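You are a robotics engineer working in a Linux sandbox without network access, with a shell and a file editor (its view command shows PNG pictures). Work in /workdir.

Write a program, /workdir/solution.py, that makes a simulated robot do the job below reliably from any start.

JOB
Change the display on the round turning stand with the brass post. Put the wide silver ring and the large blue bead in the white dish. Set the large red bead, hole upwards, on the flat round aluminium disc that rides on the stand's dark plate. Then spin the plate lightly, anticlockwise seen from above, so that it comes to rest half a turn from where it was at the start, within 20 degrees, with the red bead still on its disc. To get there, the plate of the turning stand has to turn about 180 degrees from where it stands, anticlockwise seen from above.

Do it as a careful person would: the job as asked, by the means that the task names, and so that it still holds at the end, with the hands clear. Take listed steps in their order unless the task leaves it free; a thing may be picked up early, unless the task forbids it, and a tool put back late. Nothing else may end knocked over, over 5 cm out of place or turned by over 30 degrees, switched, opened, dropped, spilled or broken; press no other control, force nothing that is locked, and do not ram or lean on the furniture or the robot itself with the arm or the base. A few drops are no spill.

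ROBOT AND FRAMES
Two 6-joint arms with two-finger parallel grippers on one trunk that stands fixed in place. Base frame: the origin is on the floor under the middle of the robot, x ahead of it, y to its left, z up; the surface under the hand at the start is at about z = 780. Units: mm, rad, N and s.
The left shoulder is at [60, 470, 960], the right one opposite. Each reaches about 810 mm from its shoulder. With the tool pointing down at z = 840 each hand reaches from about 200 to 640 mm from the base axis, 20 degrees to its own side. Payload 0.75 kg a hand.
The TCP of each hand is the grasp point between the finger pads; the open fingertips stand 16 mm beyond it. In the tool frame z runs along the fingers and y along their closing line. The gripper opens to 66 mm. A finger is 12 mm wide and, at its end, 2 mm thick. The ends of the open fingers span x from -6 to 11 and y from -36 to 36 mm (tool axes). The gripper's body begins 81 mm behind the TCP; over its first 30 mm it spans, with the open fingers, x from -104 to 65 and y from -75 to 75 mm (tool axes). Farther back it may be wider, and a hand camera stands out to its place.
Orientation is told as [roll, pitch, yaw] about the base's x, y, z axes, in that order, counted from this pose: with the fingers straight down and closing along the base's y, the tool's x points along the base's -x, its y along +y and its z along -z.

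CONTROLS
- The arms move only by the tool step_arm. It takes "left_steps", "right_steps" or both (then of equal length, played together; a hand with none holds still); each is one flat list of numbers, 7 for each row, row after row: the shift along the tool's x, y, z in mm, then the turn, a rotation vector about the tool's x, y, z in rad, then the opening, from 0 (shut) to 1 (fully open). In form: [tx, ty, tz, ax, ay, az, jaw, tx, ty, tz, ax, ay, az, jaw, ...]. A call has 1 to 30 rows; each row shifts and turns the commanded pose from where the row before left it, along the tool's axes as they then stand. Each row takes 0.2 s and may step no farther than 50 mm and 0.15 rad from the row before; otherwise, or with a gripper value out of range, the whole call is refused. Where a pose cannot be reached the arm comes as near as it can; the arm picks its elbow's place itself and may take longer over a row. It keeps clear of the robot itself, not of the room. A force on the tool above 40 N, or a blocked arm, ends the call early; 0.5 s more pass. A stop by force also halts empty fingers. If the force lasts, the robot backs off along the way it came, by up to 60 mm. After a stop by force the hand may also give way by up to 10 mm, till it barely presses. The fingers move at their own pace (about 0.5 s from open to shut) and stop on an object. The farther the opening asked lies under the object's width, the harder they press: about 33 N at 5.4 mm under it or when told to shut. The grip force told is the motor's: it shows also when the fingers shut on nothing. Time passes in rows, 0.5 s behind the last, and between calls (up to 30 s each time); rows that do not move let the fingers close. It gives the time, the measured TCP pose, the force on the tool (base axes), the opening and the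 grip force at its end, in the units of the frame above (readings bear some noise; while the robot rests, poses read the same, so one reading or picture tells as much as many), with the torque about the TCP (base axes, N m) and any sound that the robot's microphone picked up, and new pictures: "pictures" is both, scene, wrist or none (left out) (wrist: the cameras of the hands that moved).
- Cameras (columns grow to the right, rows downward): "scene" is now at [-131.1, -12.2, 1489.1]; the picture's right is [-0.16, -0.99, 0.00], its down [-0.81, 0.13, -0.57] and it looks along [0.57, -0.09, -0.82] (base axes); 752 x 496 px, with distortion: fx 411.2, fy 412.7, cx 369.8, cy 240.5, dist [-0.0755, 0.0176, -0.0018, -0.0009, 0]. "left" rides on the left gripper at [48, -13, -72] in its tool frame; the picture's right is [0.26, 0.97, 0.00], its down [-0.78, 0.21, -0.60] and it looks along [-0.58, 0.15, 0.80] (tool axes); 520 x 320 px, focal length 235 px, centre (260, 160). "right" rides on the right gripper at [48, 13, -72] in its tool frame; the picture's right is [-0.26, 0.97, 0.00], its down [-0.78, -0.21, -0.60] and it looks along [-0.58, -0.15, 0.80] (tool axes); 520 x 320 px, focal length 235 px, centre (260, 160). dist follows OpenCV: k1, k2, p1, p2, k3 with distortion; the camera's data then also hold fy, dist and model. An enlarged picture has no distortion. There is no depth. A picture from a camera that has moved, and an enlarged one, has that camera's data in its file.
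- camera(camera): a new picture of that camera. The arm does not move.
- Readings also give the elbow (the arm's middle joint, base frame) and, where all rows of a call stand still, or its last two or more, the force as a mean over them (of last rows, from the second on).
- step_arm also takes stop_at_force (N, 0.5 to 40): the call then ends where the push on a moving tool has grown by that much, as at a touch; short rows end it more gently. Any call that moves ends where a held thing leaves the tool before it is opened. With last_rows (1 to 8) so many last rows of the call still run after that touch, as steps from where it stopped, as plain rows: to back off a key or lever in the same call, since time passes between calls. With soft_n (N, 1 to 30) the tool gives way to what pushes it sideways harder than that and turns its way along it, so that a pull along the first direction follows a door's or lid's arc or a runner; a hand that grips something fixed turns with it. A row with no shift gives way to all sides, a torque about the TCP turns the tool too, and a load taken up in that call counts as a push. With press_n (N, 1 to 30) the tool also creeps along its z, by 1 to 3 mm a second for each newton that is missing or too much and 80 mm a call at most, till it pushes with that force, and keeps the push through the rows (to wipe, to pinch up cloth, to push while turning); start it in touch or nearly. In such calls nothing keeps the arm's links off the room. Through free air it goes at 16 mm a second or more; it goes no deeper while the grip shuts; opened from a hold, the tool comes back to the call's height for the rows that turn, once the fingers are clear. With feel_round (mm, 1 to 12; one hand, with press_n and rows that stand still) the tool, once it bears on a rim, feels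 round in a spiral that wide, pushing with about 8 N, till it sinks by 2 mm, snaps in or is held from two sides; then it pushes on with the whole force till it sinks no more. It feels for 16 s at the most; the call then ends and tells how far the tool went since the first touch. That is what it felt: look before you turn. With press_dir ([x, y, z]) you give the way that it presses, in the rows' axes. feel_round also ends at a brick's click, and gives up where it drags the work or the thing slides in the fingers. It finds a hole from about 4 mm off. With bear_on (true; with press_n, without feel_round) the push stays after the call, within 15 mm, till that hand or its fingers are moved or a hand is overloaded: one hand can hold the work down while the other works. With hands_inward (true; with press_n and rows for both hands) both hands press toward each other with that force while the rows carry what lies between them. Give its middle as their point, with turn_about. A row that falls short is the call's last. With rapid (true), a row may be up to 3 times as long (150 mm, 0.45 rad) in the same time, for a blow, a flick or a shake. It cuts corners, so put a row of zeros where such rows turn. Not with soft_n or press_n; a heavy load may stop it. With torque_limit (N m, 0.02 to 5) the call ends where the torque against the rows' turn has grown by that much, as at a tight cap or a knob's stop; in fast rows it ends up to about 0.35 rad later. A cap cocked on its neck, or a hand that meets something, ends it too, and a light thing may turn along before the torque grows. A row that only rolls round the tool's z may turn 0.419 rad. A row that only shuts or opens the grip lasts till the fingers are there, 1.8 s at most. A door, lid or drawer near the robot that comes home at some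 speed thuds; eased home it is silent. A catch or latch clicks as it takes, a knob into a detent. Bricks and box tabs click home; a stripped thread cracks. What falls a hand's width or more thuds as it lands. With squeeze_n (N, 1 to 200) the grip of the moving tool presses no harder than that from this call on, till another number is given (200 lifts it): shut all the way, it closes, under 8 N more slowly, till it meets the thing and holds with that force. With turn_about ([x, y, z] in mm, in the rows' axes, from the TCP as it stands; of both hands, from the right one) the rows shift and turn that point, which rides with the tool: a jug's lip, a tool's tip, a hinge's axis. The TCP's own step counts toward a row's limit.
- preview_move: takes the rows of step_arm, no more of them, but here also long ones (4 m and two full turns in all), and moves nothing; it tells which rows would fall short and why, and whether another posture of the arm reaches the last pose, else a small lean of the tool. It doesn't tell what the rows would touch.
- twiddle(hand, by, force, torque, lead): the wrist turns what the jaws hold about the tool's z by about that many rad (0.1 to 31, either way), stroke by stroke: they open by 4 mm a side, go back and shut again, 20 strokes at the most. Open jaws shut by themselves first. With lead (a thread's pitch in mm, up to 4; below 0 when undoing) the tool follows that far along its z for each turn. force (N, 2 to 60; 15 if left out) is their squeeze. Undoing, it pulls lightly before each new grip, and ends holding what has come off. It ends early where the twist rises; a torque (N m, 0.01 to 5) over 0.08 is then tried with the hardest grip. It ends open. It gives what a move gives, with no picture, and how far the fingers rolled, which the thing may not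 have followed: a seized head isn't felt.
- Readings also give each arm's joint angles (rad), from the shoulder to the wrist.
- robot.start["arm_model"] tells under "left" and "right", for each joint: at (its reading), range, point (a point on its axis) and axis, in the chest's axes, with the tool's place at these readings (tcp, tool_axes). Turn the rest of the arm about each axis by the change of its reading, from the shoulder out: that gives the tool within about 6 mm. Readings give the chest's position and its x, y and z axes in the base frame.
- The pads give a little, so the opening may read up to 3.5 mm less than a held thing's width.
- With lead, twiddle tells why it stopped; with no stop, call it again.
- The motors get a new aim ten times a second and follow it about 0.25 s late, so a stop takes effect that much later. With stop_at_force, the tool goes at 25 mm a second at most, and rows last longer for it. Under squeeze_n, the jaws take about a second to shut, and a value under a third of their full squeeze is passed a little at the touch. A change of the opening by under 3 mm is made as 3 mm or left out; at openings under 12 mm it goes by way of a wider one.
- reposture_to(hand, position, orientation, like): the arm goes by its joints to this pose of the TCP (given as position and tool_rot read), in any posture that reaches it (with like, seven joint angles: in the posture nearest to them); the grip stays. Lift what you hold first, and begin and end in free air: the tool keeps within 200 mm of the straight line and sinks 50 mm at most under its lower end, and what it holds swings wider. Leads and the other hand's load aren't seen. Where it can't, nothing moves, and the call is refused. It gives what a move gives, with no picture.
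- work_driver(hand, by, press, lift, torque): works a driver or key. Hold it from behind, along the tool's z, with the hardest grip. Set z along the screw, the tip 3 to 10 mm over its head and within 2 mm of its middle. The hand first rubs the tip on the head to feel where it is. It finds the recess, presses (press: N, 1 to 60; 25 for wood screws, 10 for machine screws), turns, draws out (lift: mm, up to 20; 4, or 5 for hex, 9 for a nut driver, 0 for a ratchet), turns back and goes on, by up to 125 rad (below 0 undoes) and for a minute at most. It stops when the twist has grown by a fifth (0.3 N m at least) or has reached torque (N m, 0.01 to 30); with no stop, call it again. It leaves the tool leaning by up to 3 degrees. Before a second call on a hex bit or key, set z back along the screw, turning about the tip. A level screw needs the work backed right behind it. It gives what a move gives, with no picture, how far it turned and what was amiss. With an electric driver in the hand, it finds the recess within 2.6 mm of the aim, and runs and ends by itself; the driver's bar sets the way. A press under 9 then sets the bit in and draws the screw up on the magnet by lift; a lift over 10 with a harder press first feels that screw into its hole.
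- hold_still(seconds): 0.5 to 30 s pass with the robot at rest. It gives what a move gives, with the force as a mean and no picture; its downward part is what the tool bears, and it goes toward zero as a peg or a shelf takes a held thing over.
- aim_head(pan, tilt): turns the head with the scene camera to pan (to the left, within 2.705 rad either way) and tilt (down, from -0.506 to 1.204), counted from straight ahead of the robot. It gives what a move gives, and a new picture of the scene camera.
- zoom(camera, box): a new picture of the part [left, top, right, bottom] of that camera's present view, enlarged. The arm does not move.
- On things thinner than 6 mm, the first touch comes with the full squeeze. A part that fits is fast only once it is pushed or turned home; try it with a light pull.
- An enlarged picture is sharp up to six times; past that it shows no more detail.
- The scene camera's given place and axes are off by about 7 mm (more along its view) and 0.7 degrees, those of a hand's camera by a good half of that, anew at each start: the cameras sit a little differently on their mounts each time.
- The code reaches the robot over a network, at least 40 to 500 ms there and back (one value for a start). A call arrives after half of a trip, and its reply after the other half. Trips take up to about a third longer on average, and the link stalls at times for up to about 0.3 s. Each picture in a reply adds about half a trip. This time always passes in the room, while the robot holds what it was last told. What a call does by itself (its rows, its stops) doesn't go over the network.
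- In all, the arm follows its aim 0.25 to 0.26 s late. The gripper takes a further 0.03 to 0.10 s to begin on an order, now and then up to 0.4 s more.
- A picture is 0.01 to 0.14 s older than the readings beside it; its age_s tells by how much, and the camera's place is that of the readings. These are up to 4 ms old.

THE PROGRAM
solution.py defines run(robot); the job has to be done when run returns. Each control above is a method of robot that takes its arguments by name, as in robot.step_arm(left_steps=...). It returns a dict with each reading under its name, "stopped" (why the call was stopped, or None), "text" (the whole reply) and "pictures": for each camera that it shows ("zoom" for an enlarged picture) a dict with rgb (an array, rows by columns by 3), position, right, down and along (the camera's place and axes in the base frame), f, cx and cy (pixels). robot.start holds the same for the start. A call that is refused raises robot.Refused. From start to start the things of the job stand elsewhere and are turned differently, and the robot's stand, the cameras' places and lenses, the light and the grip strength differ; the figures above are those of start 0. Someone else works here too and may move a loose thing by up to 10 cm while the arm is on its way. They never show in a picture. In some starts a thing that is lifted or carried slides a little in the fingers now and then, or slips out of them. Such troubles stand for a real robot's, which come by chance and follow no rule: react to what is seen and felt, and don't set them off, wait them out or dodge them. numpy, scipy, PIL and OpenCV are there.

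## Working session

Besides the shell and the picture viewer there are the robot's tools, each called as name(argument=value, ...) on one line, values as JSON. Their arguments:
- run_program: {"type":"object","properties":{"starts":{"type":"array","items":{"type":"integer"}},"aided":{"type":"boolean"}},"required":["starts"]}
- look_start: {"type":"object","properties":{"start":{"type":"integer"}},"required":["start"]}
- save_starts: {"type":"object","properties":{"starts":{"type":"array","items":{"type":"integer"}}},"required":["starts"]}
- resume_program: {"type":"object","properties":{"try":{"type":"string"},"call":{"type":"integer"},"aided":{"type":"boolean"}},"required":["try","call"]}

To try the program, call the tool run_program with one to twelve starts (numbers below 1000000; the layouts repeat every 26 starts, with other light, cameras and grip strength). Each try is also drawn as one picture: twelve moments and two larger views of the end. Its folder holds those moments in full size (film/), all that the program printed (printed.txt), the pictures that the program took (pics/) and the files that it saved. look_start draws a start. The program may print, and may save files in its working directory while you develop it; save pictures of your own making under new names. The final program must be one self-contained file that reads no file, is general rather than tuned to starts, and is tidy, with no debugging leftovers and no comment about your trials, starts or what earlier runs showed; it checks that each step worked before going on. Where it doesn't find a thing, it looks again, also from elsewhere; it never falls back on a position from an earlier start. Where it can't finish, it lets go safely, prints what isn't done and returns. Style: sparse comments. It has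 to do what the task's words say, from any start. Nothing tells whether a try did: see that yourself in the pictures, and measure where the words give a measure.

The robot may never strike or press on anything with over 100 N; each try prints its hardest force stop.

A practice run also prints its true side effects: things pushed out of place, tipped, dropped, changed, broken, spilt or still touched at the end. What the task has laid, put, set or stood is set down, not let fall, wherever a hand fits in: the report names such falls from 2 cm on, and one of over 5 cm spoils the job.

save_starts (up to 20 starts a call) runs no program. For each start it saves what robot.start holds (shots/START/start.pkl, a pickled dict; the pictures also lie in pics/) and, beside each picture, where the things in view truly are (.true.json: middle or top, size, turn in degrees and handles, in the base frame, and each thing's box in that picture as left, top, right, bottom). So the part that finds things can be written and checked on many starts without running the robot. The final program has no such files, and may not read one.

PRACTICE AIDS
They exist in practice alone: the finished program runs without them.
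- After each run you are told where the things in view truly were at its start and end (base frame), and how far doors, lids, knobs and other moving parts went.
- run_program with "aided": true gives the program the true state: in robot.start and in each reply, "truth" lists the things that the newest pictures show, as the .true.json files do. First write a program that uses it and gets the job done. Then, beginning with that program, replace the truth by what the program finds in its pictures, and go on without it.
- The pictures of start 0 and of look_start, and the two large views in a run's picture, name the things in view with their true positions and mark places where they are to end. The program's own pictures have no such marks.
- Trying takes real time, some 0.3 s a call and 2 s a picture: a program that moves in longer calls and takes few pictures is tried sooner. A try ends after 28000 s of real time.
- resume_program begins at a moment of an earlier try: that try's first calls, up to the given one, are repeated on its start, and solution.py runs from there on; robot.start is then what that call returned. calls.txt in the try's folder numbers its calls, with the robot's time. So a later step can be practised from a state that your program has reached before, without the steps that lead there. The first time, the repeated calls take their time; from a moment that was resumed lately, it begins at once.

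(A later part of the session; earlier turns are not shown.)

run_program(starts=[273,232,233,235,236,237,238,239,240])

```text
start 273: the program ran to its end; ended at 282 s after 199 calls; force stops 0; side effects: none; picture: runs/038_start273/film.png
truly, at the start (base frame, mm): wide silver ring middle [351.0, 27.0, 815.0], turned 7.0 degrees; trinket dish middle [350.0, 221.0, 792.0], turned -175.0 degrees; large blue ceramic bead middle [400.0, -11.0, 819.0], turned -75.0 degrees; large red ceramic bead middle [329.0, -162.0, 787.0], turned 152.0 degrees; aluminium pendant blank middle [323.0, -18.0, 813.0], turned 61.0 degrees; plate of the turning stand middle [360.0, 0.0, 813.0], turned to 0.0 degrees (shut 0.0, open 360.0); turning display stand middle [360.0, 0.0, 790.0], turned -90.0 degrees; start key of the UV lamp middle [565.0, 125.0, 869.0], slid to -0.0 (shut 0.0, open 2.0); tray of the UV lamp middle [565.0, 165.0, 802.0], slid to 0.0 (shut 0.0, open 92.0); UV resin lamp middle [595.0, 165.0, 824.0], turned -90.0 degrees; mould of pink resin gel middle [505.0, 300.0, 788.0], turned -90.0 degrees; silver flower link middle [559.0, -202.0, 789.0], turned -114.0 degrees; silver flower link middle [558.0, -215.0, 787.0], turned -48.0 degrees; spool of rust brown waxed thread middle [610.0, -255.0, 805.0], turned -90.0 degrees; lever of the embossing press middle [577.0, 452.0, 1015.0], turned to -0.0 degrees (shut 0.0, open 76.0); bead box middle [630.0, -300.0, 805.0], turned -90.0 degrees
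truly, at the end (base frame, mm): wide silver ring middle [360.0, 210.0, 791.0], turned 22.0 degrees; trinket dish middle [350.0, 221.0, 792.0], turned -175.0 degrees; large blue ceramic bead middle [352.0, 237.0, 795.0], turned 161.0 degrees; large red ceramic bead middle [398.0, 13.0, 822.0], turned -48.0 degrees; aluminium pendant blank middle [399.0, 14.0, 813.0], turned -125.0 degrees; plate of the turning stand middle [361.0, 1.0, 813.0], turned to 173.2 degrees (shut 0.0, open 360.0); mould of pink resin gel middle [505.0, 300.0, 788.0], turned -90.0 degrees; lever of the embossing press middle [577.0, 452.0, 1015.0], turned to -0.0 degrees (shut 0.0, open 76.0); ram of the press middle [575.0, 490.0, 927.0], slid to -0.0 (shut 0.0, open 40.0); brass bangle middle [330.0, -600.0, 784.0], turned -90.0 degrees; silver flower link middle [559.0, -202.0, 789.0], turned -114.0 degrees; spool of purple and white waxed thread middle [611.0, -356.0, 805.0], turned -90.0 degrees; start key of the UV lamp middle [565.0, 125.0, 869.0], slid to -0.0 (shut 0.0, open 2.0); spool of rust brown waxed thread middle [610.0, -255.0, 805.0], turned -90.0 degrees; tray of the UV lamp middle [565.0, 165.0, 802.0], slid to 0.0 (shut 0.0, open 92.0); UV resin lamp middle [595.0, 165.0, 824.0], turned -90.0 degrees
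truly, parts that move: plate of the turning stand turns from 0 (shut) to 360 (open) degrees: 0 at the start, -3.4 to 173.2 on the way, 173.2 at the end; start key of the UV lamp slides from 0 (shut) to 2 (open) mm: -0 at the start, -0 to -0 on the way, -0 at the end; tray of the UV lamp slides from 0 (shut) to 92 (open) mm: 0 at the start, 0 to 0 on the way, 0 at the end; lever of the embossing press turns from 0 (shut) to 76 (open) degrees: -0 at the start, -0 to -0 on the way, -0 at the end; ram of the press slides from 0 (shut) to 40 (open) mm: -0 at the start, -0 to -0 on the way, -0 at the end
Done; the plate turned 174 degrees.

start 232: the program ran to its end; ended at 229 s after 183 calls; force stops 0; side effects: none; picture: runs/038_start232/film.png
truly, at the start (base frame, mm): wide silver ring middle [378.0, -18.0, 815.0], turned -128.0 degrees; trinket dish middle [371.0, 127.0, 792.0], turned -24.0 degrees; large blue ceramic bead middle [331.0, -81.0, 819.0], turned -28.0 degrees; large red ceramic bead middle [259.0, -183.0, 787.0], turned 145.0 degrees; aluminium pendant blank middle [324.0, -38.0, 813.0], turned -5.0 degrees; plate of the turning stand middle [360.0, -50.0, 813.0], turned to 0.0 degrees (shut 0.0, open 360.0); silver flower link middle [559.0, -251.0, 789.0], turned -114.0 degrees; silver flower link middle [558.0, -265.0, 787.0], turned -48.0 degrees; silver flower link middle [572.0, -244.0, 788.0], turned -42.0 degrees; spool of rust brown waxed thread middle [610.0, -305.0, 805.0], turned -90.0 degrees; start key of the UV lamp middle [565.0, 75.0, 869.0], slid to -0.0 (shut 0.0, open 2.0); bead box middle [630.0, -350.0, 805.0], turned -90.0 degrees; spool of purple and white waxed thread middle [611.0, -406.0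, 805.0], turned -90.0 degrees; spool of black waxed thread middle [651.0, -328.0, 804.0], turned -90.0 degrees; blue tape measure middle [667.0, -254.0, 793.0], its own corners [[672.0, -255.0, 787.0], [678.0, -243.0, 787.0], [678.0, -243.0, 800.0], [672.0, -255.0, 800.0]], 14% lying open; tray of the UV lamp middle [565.0, 115.0, 802.0], slid to 0.0 (shut 0.0, open 92.0)
truly, at the end (base frame, mm): wide silver ring middle [381.0, 115.0, 791.0], turned -77.0 degrees; trinket dish middle [371.0, 127.0, 792.0], turned -24.0 degrees; large blue ceramic bead middle [372.0, 147.0, 795.0], turned 77.0 degrees; large red ceramic bead middle [393.0, -65.0, 822.0], turned -124.0 degrees; aluminium pendant blank middle [395.0, -65.0, 813.0], turned 170.0 degrees; plate of the turning stand middle [360.0, -50.0, 813.0], turned to 174.7 degrees (shut 0.0, open 360.0); mould of pink resin gel middle [505.0, 250.0, 788.0], turned -90.0 degrees; lever of the embossing press middle [577.0, 402.0, 1015.0], turned to -0.0 degrees (shut 0.0, open 76.0); ram of the press middle [575.0, 440.0, 927.0], slid to -0.0 (shut 0.0, open 40.0); turning display stand middle [360.0, -50.0, 790.0], turned -90.0 degrees; brass bangle middle [330.0, -650.0, 784.0], turned -90.0 degrees; spool of rust brown waxed thread middle [610.0, -305.0, 805.0], turned -90.0 degrees; spool of purple and white waxed thread middle [611.0, -406.0, 805.0], turned -90.0 degrees; bead box middle [630.0, -350.0, 805.0], turned -90.0 degrees; tray of the UV lamp middle [565.0, 115.0, 802.0], slid to 0.0 (shut 0.0, open 92.0); start key of the UV lamp middle [565.0, 75.0, 869.0], slid to -0.0 (shut 0.0, open 2.0)
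truly, parts that move: plate of the turning stand turns from 0 (shut) to 360 (open) degrees: 0 at the start, -3.8 to 174.7 on the way, 174.7 at the end; start key of the UV lamp slides from 0 (shut) to 2 (open) mm: -0 at the start, -0 to -0 on the way, -0 at the end; tray of the UV lamp slides from 0 (shut) to 92 (open) mm: 0 at the start, 0 to 0 on the way, 0 at the end; lever of the embossing press turns from 0 (shut) to 76 (open) degrees: -0 at the start, -0 to -0 on the way, -0 at the end; ram of the press slides from 0 (shut) to 40 (open) mm: -0 at the start, -0 to -0 on the way, -0 at the end
Done; the plate turned 174 degrees.

start 233: the program ran to its end; ended at 280 s after 242 calls; force stops 0; side effects: none; picture: runs/038_start233/film.png
truly, at the start (base frame, mm): wide silver ring middle [410.0, 6.0, 815.0], turned -19.0 degrees; trinket dish middle [446.0, 122.0, 792.0], turned -8.0 degrees; large blue ceramic bead middle [435.0, -65.0, 819.0], turned 7.0 degrees; large red ceramic bead middle [261.0, -199.0, 787.0], turned 91.0 degrees; aluminium pendant blank middle [365.0, -32.0, 813.0], turned 173.0 degrees; plate of the turning stand middle [410.0, -50.0, 813.0], turned to 0.0 degrees (shut 0.0, open 360.0); turning display stand middle [410.0, -50.0, 790.0], turned -90.0 degrees; silver flower link middle [609.0, -251.0, 789.0], turned -114.0 degrees; silver flower link middle [622.0, -244.0, 788.0], turned -42.0 degrees; spool of rust brown waxed thread middle [660.0, -305.0, 805.0], turned -90.0 degrees; start key of the UV lamp middle [615.0, 75.0, 869.0], slid to -0.0 (shut 0.0, open 2.0); spool of purple and white waxed thread middle [661.0, -406.0, 805.0], turned -90.0 degrees; bead box middle [680.0, -350.0,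 805.0], turned -90.0 degrees; spool of black waxed thread middle [701.0, -328.0, 804.0], turned -90.0 degrees; mould of pink resin gel middle [555.0, 250.0, 788.0], turned -90.0 degrees; tray of the UV lamp middle [615.0, 115.0, 802.0], slid to 0.0 (shut 0.0, open 92.0)
truly, at the end (base frame, mm): wide silver ring middle [456.0, 112.0, 791.0], turned -8.0 degrees; trinket dish middle [446.0, 122.0, 792.0], turned -8.0 degrees; large blue ceramic bead middle [435.0, 133.0, 795.0], turned -19.0 degrees; large red ceramic bead middle [455.0, -67.0, 822.0], turned -159.0 degrees; aluminium pendant blank middle [455.0, -67.0, 813.0], turned -6.0 degrees; plate of the turning stand middle [410.0, -50.0, 813.0], turned to 180.9 degrees (shut 0.0, open 360.0); mould of pink resin gel middle [555.0, 250.0, 788.0], turned -90.0 degrees; lever of the embossing press middle [627.0, 402.0, 1015.0], turned to -0.0 degrees (shut 0.0, open 76.0); ram of the press middle [625.0, 440.0, 927.0], slid to -0.0 (shut 0.0, open 40.0); turning display stand middle [410.0, -50.0, 790.0], turned -90.0 degrees; brass bangle middle [380.0, -650.0, 784.0], turned -90.0 degrees; spool of rust brown waxed thread middle [660.0, -305.0, 805.0], turned -90.0 degrees; spool of purple and white waxed thread middle [661.0, -406.0, 805.0], turned -90.0 degrees; tray of the UV lamp middle [615.0, 115.0, 802.0], slid to 0.0 (shut 0.0, open 92.0); start key of the UV lamp middle [615.0, 75.0, 869.0], slid to -0.0 (shut 0.0, open 2.0); bead box middle [680.0, -350.0, 805.0], turned -90.0 degrees
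truly, parts that move: plate of the turning stand turns from 0 (shut) to 360 (open) degrees: 0 at the start, -3.2 to 180.9 on the way, 180.9 at the end; start key of the UV lamp slides from 0 (shut) to 2 (open) mm: -0 at the start, -0 to -0 on the way, -0 at the end; tray of the UV lamp slides from 0 (shut) to 92 (open) mm: 0 at the start, 0 to 0 on the way, 0 at the end; lever of the embossing press turns from 0 (shut) to 76 (open) degrees: -0 at the start, -0 to -0 on the way, -0 at the end; ram of the press slides from 0 (shut) to 40 (open) mm: -0 at the start, -0 to -0 on the way, -0 at the end
Done; the plate turned 181 degrees.

start 235: the program ran to its end; ended at 284 s after 265 calls; force stops 0; side effects: none; picture: runs/038_start235/film.png
truly, at the start (base frame, mm): wide silver ring middle [424.0, 27.0, 815.0], turned -93.0 degrees; trinket dish middle [325.0, 216.0, 792.0], turned 73.0 degrees; large blue ceramic bead middle [447.0, -13.0, 819.0], turned 90.0 degrees; large red ceramic bead middle [395.0, -157.0, 787.0], turned 25.0 degrees; aluminium pendant blank middle [367.0, 19.0, 813.0], turned 178.0 degrees; plate of the turning stand middle [410.0, 0.0, 813.0], turned to 0.0 degrees (shut 0.0, open 360.0); turning display stand middle [410.0, 0.0, 790.0], turned -90.0 degrees; start key of the UV lamp middle [615.0, 125.0, 869.0], slid to -0.0 (shut 0.0, open 2.0); tray of the UV lamp middle [615.0, 165.0, 802.0], slid to 0.0 (shut 0.0, open 92.0); mould of pink resin gel middle [555.0, 300.0, 788.0], turned -90.0 degrees; UV resin lamp middle [645.0, 165.0, 824.0], turned -90.0 degrees; silver flower link middle [609.0, -201.0, 789.0], turned -114.0 degrees; spool of rust brown waxed thread middle [660.0, -255.0, 805.0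], turned -90.0 degrees; lever of the embossing press middle [627.0, 452.0, 1015.0], turned to -0.0 degrees (shut 0.0, open 76.0)
truly, at the end (base frame, mm): wide silver ring middle [335.0, 204.0, 791.0], turned -30.0 degrees; trinket dish middle [324.0, 215.0, 792.0], turned 73.0 degrees; large blue ceramic bead middle [313.0, 224.0, 795.0], turned 59.0 degrees; large red ceramic bead middle [455.0, -11.0, 822.0], turned -168.0 degrees; aluminium pendant blank middle [456.0, -10.0, 813.0], turned 9.0 degrees; plate of the turning stand middle [411.0, 0.0, 813.0], turned to 190.4 degrees (shut 0.0, open 360.0); mould of pink resin gel middle [555.0, 300.0, 788.0], turned -90.0 degrees; brass bangle middle [380.0, -600.0, 784.0], turned -90.0 degrees; lever of the embossing press middle [627.0, 452.0, 1015.0], turned to -0.0 degrees (shut 0.0, open 76.0); ram of the press middle [625.0, 490.0, 927.0], slid to -0.0 (shut 0.0, open 40.0); turning display stand middle [411.0, 0.0, 790.0], turned -90.0 degrees; start key of the UV lamp middle [615.0, 125.0, 869.0], slid to -0.0 (shut 0.0, open 2.0); spool of purple and white waxed thread middle [661.0, -356.0, 805.0], turned -90.0 degrees; tray of the UV lamp middle [615.0, 165.0, 802.0], slid to 0.0 (shut 0.0, open 92.0); spool of rust brown waxed thread middle [660.0, -255.0, 805.0], turned -90.0 degrees; UV resin lamp middle [645.0, 165.0, 824.0], turned -90.0 degrees
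truly, parts that move: plate of the turning stand turns from 0 (shut) to 360 (open) degrees: 0 at the start, -5.6 to 190.4 on the way, 190.4 at the end; start key of the UV lamp slides from 0 (shut) to 2 (open) mm: -0 at the start, -0 to -0 on the way, -0 at the end; tray of the UV lamp slides from 0 (shut) to 92 (open) mm: 0 at the start, 0 to 0 on the way, 0 at the end; lever of the embossing press turns from 0 (shut) to 76 (open) degrees: -0 at the start, -0 to -0 on the way, -0 at the end; ram of the press slides from 0 (shut) to 40 (open) mm: -0 at the start, -0 to -0 on the way, -0 at the end
Done; the plate turned 190 degrees.

start 236: the program ran to its end; ended at 219 s after 188 calls; force stops 0; side effects: none; picture: runs/038_start236/film.png
truly, at the start (base frame, mm): wide silver ring middle [366.0, 56.0, 815.0], turned -77.0 degrees; trinket dish middle [269.0, 201.0, 792.0], turned 170.0 degrees; large blue ceramic bead middle [419.0, 3.0, 819.0], turned -104.0 degrees; large red ceramic bead middle [341.0, -156.0, 787.0], turned -161.0 degrees; aluminium pendant blank middle [316.0, -21.0, 813.0], turned -114.0 degrees; plate of the turning stand middle [360.0, 0.0, 813.0], turned to 0.0 degrees (shut 0.0, open 360.0); turning display stand middle [360.0, 0.0, 790.0], turned -90.0 degrees; start key of the UV lamp middle [565.0, 125.0, 869.0], slid to -0.0 (shut 0.0, open 2.0); tray of the UV lamp middle [565.0, 165.0, 802.0], slid to 0.0 (shut 0.0, open 92.0); UV resin lamp middle [595.0, 165.0, 824.0], turned -90.0 degrees; spool of rust brown waxed thread middle [610.0, -255.0, 805.0], turned -90.0 degrees; mould of pink resin gel middle [505.0, 300.0, 788.0], turned -90.0 degrees; bead box middle [630.0, -300.0, 805.0],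 turned -90.0 degrees; spool of purple and white waxed thread middle [611.0, -356.0, 805.0], turned -90.0 degrees; spool of black waxed thread middle [651.0, -278.0, 804.0], turned -90.0 degrees
truly, at the end (base frame, mm): wide silver ring middle [280.0, 190.0, 791.0], turned -62.0 degrees; trinket dish middle [269.0, 201.0, 792.0], turned 170.0 degrees; large blue ceramic bead middle [270.0, 217.0, 795.0], turned 102.0 degrees; large red ceramic bead middle [403.0, 20.0, 822.0], turned 24.0 degrees; aluminium pendant blank middle [406.0, 22.0, 813.0], turned 65.0 degrees; plate of the turning stand middle [361.0, 2.0, 813.0], turned to 178.2 degrees (shut 0.0, open 360.0); mould of pink resin gel middle [505.0, 300.0, 788.0], turned -90.0 degrees; lever of the embossing press middle [577.0, 452.0, 1015.0], turned to -0.0 degrees (shut 0.0, open 76.0); ram of the press middle [575.0, 490.0, 927.0], slid to -0.0 (shut 0.0, open 40.0); brass bangle middle [330.0, -600.0, 784.0], turned -90.0 degrees; spool of purple and white waxed thread middle [611.0, -356.0, 805.0], turned -90.0 degrees; start key of the UV lamp middle [565.0, 125.0, 869.0], slid to -0.0 (shut 0.0, open 2.0); tray of the UV lamp middle [565.0, 165.0, 802.0], slid to 0.0 (shut 0.0, open 92.0); spool of rust brown waxed thread middle [610.0, -255.0, 805.0], turned -90.0 degrees; UV resin lamp middle [595.0, 165.0, 824.0], turned -90.0 degrees; turning display stand middle [361.0, 2.0, 790.0], turned -90.0 degrees
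truly, parts that move: plate of the turning stand turns from 0 (shut) to 360 (open) degrees: 0 at the start, -8.3 to 178.2 on the way, 178.2 at the end; start key of the UV lamp slides from 0 (shut) to 2 (open) mm: -0 at the start, -0 to -0 on the way, -0 at the end; tray of the UV lamp slides from 0 (shut) to 92 (open) mm: 0 at the start, 0 to 0 on the way, 0 at the end; lever of the embossing press turns from 0 (shut) to 76 (open) degrees: -0 at the start, -0 to -0 on the way, -0 at the end; ram of the press slides from 0 (shut) to 40 (open) mm: -0 at the start, -0 to -0 on the way, -0 at the end
Done; the plate turned 178 degrees.

start 237: the program ran to its end; ended at 252 s after 215 calls; force stops 0; side effects: none; picture: runs/038_start237/film.png
truly, at the start (base frame, mm): wide silver ring middle [388.0, -38.0, 815.0], turned -44.0 degrees; trinket dish middle [265.0, 103.0, 792.0], turned 73.0 degrees; large blue ceramic bead middle [391.0, -83.0, 819.0], turned -67.0 degrees; large red ceramic bead middle [309.0, -235.0, 787.0], turned -67.0 degrees; aluminium pendant blank middle [318.0, -50.0, 813.0], turned -90.0 degrees; plate of the turning stand middle [360.0, -50.0, 813.0], turned to -0.0 degrees (shut 0.0, open 360.0); silver flower link middle [559.0, -252.0, 789.0], turned -114.0 degrees; start key of the UV lamp middle [565.0, 75.0, 869.0], slid to -0.0 (shut 0.0, open 2.0); silver flower link middle [558.0, -265.0, 787.0], turned -48.0 degrees; silver flower link middle [572.0, -244.0, 788.0], turned -42.0 degrees; spool of rust brown waxed thread middle [610.0, -305.0, 805.0], turned -90.0 degrees; tray of the UV lamp middle [565.0, 115.0, 802.0], slid to 0.0 (shut 0.0, open 92.0); UV resin lamp middle [595.0, 115.0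, 824.0], turned -90.0 degrees; bead box middle [630.0, -350.0, 805.0], turned -90.0 degrees; spool of purple and white waxed thread middle [611.0, -406.0, 805.0], turned -90.0 degrees; spool of black waxed thread middle [651.0, -328.0, 804.0], turned -90.0 degrees
truly, at the end (base frame, mm): wide silver ring middle [266.0, 113.0, 791.0], turned 163.0 degrees; trinket dish middle [265.0, 103.0, 792.0], turned 73.0 degrees; large blue ceramic bead middle [267.0, 85.0, 795.0], turned -78.0 degrees; large red ceramic bead middle [402.0, -52.0, 822.0], turned 64.0 degrees; aluminium pendant blank middle [403.0, -52.0, 813.0], turned 87.0 degrees; plate of the turning stand middle [361.0, -49.0, 813.0], turned to 176.7 degrees (shut 0.0, open 360.0); lever of the embossing press middle [577.0, 402.0, 1015.0], turned to -0.0 degrees (shut 0.0, open 76.0); mould of pink resin gel middle [505.0, 250.0, 788.0], turned -90.0 degrees; ram of the press middle [575.0, 440.0, 927.0], slid to -0.0 (shut 0.0, open 40.0); silver flower link middle [559.0, -252.0, 789.0], turned -114.0 degrees; turning display stand middle [361.0, -49.0, 790.0], turned -90.0 degrees; silver flower link middle [572.0, -244.0, 788.0], turned -42.0 degrees; brass bangle middle [330.0, -650.0, 784.0], turned -90.0 degrees; spool of rust brown waxed thread middle [610.0, -305.0, 805.0], turned -90.0 degrees; spool of purple and white waxed thread middle [611.0, -406.0, 805.0], turned -90.0 degrees; bead box middle [630.0, -350.0, 805.0], turned -90.0 degrees
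truly, parts that move: plate of the turning stand turns from 0 (shut) to 360 (open) degrees: -0 at the start, -0 to 176.7 on the way, 176.7 at the end; start key of the UV lamp slides from 0 (shut) to 2 (open) mm: -0 at the start, -0 to -0 on the way, -0 at the end; tray of the UV lamp slides from 0 (shut) to 92 (open) mm: 0 at the start, 0 to 0 on the way, 0 at the end; lever of the embossing press turns from 0 (shut) to 76 (open) degrees: -0 at the start, -0 to -0 on the way, -0 at the end; ram of the press slides from 0 (shut) to 40 (open) mm: -0 at the start, -0 to -0 on the way, -0 at the end
Done; the plate turned 177 degrees.

start 238: the program ran to its end; ended at 302 s after 287 calls; force stops 0; side effects: none; picture: runs/038_start238/film.png
truly, at the start (base frame, mm): wide silver ring middle [380.0, 48.0, 815.0], turned -46.0 degrees; trinket dish middle [277.0, 213.0, 792.0], turned -117.0 degrees; large blue ceramic bead middle [381.0, -58.0, 819.0], turned 49.0 degrees; large red ceramic bead middle [299.0, -211.0, 787.0], turned 98.0 degrees; aluminium pendant blank middle [317.0, -21.0, 813.0], turned 40.0 degrees; plate of the turning stand middle [360.0, 0.0, 813.0], turned to -0.0 degrees (shut 0.0, open 360.0); turning display stand middle [360.0, 0.0, 790.0], turned -90.0 degrees; start key of the UV lamp middle [565.0, 125.0, 869.0], slid to -0.0 (shut 0.0, open 2.0); silver flower link middle [559.0, -202.0, 789.0], turned -114.0 degrees; silver flower link middle [558.0, -215.0, 787.0], turned -48.0 degrees; spool of rust brown waxed thread middle [610.0, -255.0, 805.0], turned -90.0 degrees; tray of the UV lamp middle [565.0, 165.0, 802.0], slid to 0.0 (shut 0.0, open 92.0); UV resin lamp middle [595.0, 165.0, 824.0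], turned -90.0 degrees; spool of purple and white waxed thread middle [611.0, -356.0, 805.0], turned -90.0 degrees; bead box middle [630.0, -300.0, 805.0], turned -90.0 degrees; spool of black waxed thread middle [651.0, -278.0, 804.0], turned -90.0 degrees
truly, at the end (base frame, mm): wide silver ring middle [289.0, 199.0, 791.0], turned -2.0 degrees; trinket dish middle [278.0, 213.0, 792.0], turned -116.0 degrees; large blue ceramic bead middle [280.0, 227.0, 795.0], turned 116.0 degrees; large red ceramic bead middle [404.0, 14.0, 822.0], turned -105.0 degrees; aluminium pendant blank middle [406.0, 14.0, 813.0], turned -150.0 degrees; plate of the turning stand middle [360.0, 0.0, 813.0], turned to 170.0 degrees (shut 0.0, open 360.0); mould of pink resin gel middle [505.0, 300.0, 788.0], turned -90.0 degrees; lever of the embossing press middle [577.0, 452.0, 1015.0], turned to -0.0 degrees (shut 0.0, open 76.0); ram of the press middle [575.0, 490.0, 927.0], slid to -0.0 (shut 0.0, open 40.0); brass bangle middle [330.0, -600.0, 784.0], turned -90.0 degrees; silver flower link middle [559.0, -202.0, 789.0], turned -114.0 degrees; spool of purple and white waxed thread middle [611.0, -356.0, 805.0], turned -90.0 degrees; start key of the UV lamp middle [565.0, 125.0, 869.0], slid to -0.0 (shut 0.0, open 2.0); silver flower link middle [572.0, -194.0, 788.0], turned -42.0 degrees; tray of the UV lamp middle [565.0, 165.0, 802.0], slid to 0.0 (shut 0.0, open 92.0); spool of rust brown waxed thread middle [610.0, -255.0, 805.0], turned -90.0 degrees
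truly, parts that move: plate of the turning stand turns from 0 (shut) to 360 (open) degrees: -0 at the start, -7.8 to 170 on the way, 170 at the end; start key of the UV lamp slides from 0 (shut) to 2 (open) mm: -0 at the start, -0 to -0 on the way, -0 at the end; tray of the UV lamp slides from 0 (shut) to 92 (open) mm: 0 at the start, 0 to 0 on the way, 0 at the end; lever of the embossing press turns from 0 (shut) to 76 (open) degrees: -0 at the start, -0 to -0 on the way, -0 at the end; ram of the press slides from 0 (shut) to 40 (open) mm: -0 at the start, -0 to -0 on the way, -0 at the end
Done; the plate turned 170 degrees.

start 239: the program ran to its end; ended at 271 s after 197 calls; force stops 0; side effects: none; picture: runs/038_start239/film.png
truly, at the start (base frame, mm): wide silver ring middle [393.0, -56.0, 815.0], turned -172.0 degrees; trinket dish middle [324.0, 72.0, 792.0], turned 21.0 degrees; large blue ceramic bead middle [382.0, -153.0, 819.0], turned 120.0 degrees; large red ceramic bead middle [269.0, -172.0, 787.0], turned -118.0 degrees; aluminium pendant blank middle [310.0, -96.0, 813.0], turned -43.0 degrees; plate of the turning stand middle [360.0, -100.0, 813.0], turned to -0.0 degrees (shut 0.0, open 360.0); start key of the UV lamp middle [565.0, 25.0, 869.0], slid to -0.0 (shut 0.0, open 2.0); turning display stand middle [360.0, -100.0, 790.0], turned -90.0 degrees; silver flower link middle [558.0, -315.0, 787.0], turned -48.0 degrees; pale pink glass bead middle [567.0, -448.0, 799.0], turned 92.0 degrees; silver flower link middle [559.0, -302.0, 789.0], turned -114.0 degrees; pale pink glass bead middle [567.0, -457.0, 799.0], turned -99.0 degrees; tray of the UV lamp middle [565.0, 65.0, 802.0], slid to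 0.0 (shut 0.0, open 92.0); silver flower link middle [569.0, -305.0, 788.0], turned -70.0 degrees; spool of rust brown waxed thread middle [610.0, -355.0, 805.0], turned -90.0 degrees; pale pink glass bead middle [578.0, -452.0, 798.0], turned -4.0 degrees
truly, at the end (base frame, mm): wide silver ring middle [335.0, 81.0, 791.0], turned -56.0 degrees; trinket dish middle [324.0, 72.0, 792.0], turned 21.0 degrees; large blue ceramic bead middle [312.0, 60.0, 795.0], turned 79.0 degrees; large red ceramic bead middle [412.0, -96.0, 822.0], turned 15.0 degrees; aluminium pendant blank middle [411.0, -97.0, 813.0], turned 144.0 degrees; plate of the turning stand middle [361.0, -99.0, 813.0], turned to 186.3 degrees (shut 0.0, open 360.0); lever of the embossing press middle [577.0, 352.0, 1015.0], turned to -0.0 degrees (shut 0.0, open 76.0); ram of the press middle [575.0, 390.0, 927.0], slid to -0.0 (shut 0.0, open 40.0); turning display stand middle [361.0, -99.0, 790.0], turned -90.0 degrees; mould of pink resin gel middle [505.0, 200.0, 788.0], turned -90.0 degrees; silver flower link middle [558.0, -315.0, 787.0], turned -48.0 degrees; silver flower link middle [559.0, -302.0, 789.0], turned -114.0 degrees; silver flower link middle [572.0, -294.0, 788.0], turned -42.0 degrees; spool of rust brown waxed thread middle [610.0, -355.0, 805.0], turned -90.0 degrees; spool of purple and white waxed thread middle [611.0, -456.0, 805.0], turned -90.0 degrees; bead box middle [630.0, -400.0, 805.0], turned -90.0 degrees
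truly, parts that move: plate of the turning stand turns from 0 (shut) to 360 (open) degrees: -0 at the start, -7.3 to 186.3 on the way, 186.3 at the end; start key of the UV lamp slides from 0 (shut) to 2 (open) mm: -0 at the start, -0 to -0 on the way, -0 at the end; tray of the UV lamp slides from 0 (shut) to 92 (open) mm: 0 at the start, 0 to 0 on the way, 0 at the end; lever of the embossing press turns from 0 (shut) to 76 (open) degrees: -0 at the start, -0 to -0 on the way, -0 at the end; ram of the press slides from 0 (shut) to 40 (open) mm: -0 at the start, -0 to -0 on the way, -0 at the end
Done; the plate turned 186 degrees.

start 240: the program ran to its end; ended at 308 s after 231 calls; force stops 0; side effects: none; picture: runs/038_start240/film.png
truly, at the start (base frame, mm): wide silver ring middle [395.0, 40.0, 815.0], turned 49.0 degrees; trinket dish middle [355.0, 207.0, 792.0], turned 36.0 degrees; large blue ceramic bead middle [360.0, -58.0, 819.0], turned -43.0 degrees; large red ceramic bead middle [232.0, -143.0, 787.0], turned 176.0 degrees; aluminium pendant blank middle [319.0, 29.0, 813.0], turned -75.0 degrees; plate of the turning stand middle [360.0, 0.0, 813.0], turned to -0.0 degrees (shut 0.0, open 360.0); turning display stand middle [360.0, 0.0, 790.0], turned -90.0 degrees; start key of the UV lamp middle [565.0, 125.0, 869.0], slid to -0.0 (shut 0.0, open 2.0); tray of the UV lamp middle [565.0, 165.0, 802.0], slid to 0.0 (shut 0.0, open 92.0); UV resin lamp middle [595.0, 165.0, 824.0], turned -90.0 degrees; silver flower link middle [559.0, -201.0, 789.0], turned -114.0 degrees; mould of pink resin gel middle [505.0, 300.0, 788.0], turned -90.0 degrees; spool of rust brown waxed thread middle [610.0, -255.0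, 805.0], turned -90.0 degrees; bead box middle [630.0, -300.0, 805.0], turned -90.0 degrees; blue tape measure middle [667.0, -204.0, 793.0], its own corners [[672.0, -205.0, 787.0], [678.0, -193.0, 787.0], [678.0, -193.0, 800.0], [672.0, -205.0, 800.0]], 14% lying open; spool of black waxed thread middle [651.0, -278.0, 804.0], turned -90.0 degrees
truly, at the end (base frame, mm): wide silver ring middle [348.0, 215.0, 791.0], turned 118.0 degrees; trinket dish middle [355.0, 207.0, 792.0], turned 36.0 degrees; large blue ceramic bead middle [369.0, 192.0, 795.0], turned -7.0 degrees; large red ceramic bead middle [397.0, -32.0, 822.0], turned -138.0 degrees; aluminium pendant blank middle [399.0, -32.0, 813.0], turned 101.0 degrees; plate of the turning stand middle [360.0, 0.0, 813.0], turned to 175.8 degrees (shut 0.0, open 360.0); mould of pink resin gel middle [505.0, 300.0, 788.0], turned -90.0 degrees; lever of the embossing press middle [577.0, 452.0, 1015.0], turned to -0.0 degrees (shut 0.0, open 76.0); brass bangle middle [330.0, -600.0, 784.0], turned -90.0 degrees; ram of the press middle [575.0, 490.0, 927.0], slid to -0.0 (shut 0.0, open 40.0); spool of purple and white waxed thread middle [611.0, -356.0, 805.0], turned -90.0 degrees; start key of the UV lamp middle [565.0, 125.0, 869.0], slid to -0.0 (shut 0.0, open 2.0); tray of the UV lamp middle [565.0, 165.0, 802.0], slid to 0.0 (shut 0.0, open 92.0); spool of rust brown waxed thread middle [610.0, -255.0, 805.0], turned -90.0 degrees; turning display stand middle [360.0, 0.0, 790.0], turned -90.0 degrees; UV resin lamp middle [595.0, 165.0, 824.0], turned -90.0 degrees
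truly, parts that move: plate of the turning stand turns from 0 (shut) to 360 (open) degrees: -0 at the start, -3.2 to 175.8 on the way, 175.8 at the end; start key of the UV lamp slides from 0 (shut) to 2 (open) mm: -0 at the start, -0 to -0 on the way, -0 at the end; tray of the UV lamp slides from 0 (shut) to 92 (open) mm: 0 at the start, 0 to 0 on the way, 0 at the end; lever of the embossing press turns from 0 (shut) to 76 (open) degrees: -0 at the start, -0 to -0 on the way, -0 at the end; ram of the press slides from 0 (shut) to 40 (open) mm: -0 at the start, -0 to -0 on the way, -0 at the end
Done; the plate turned 176 degrees.
```

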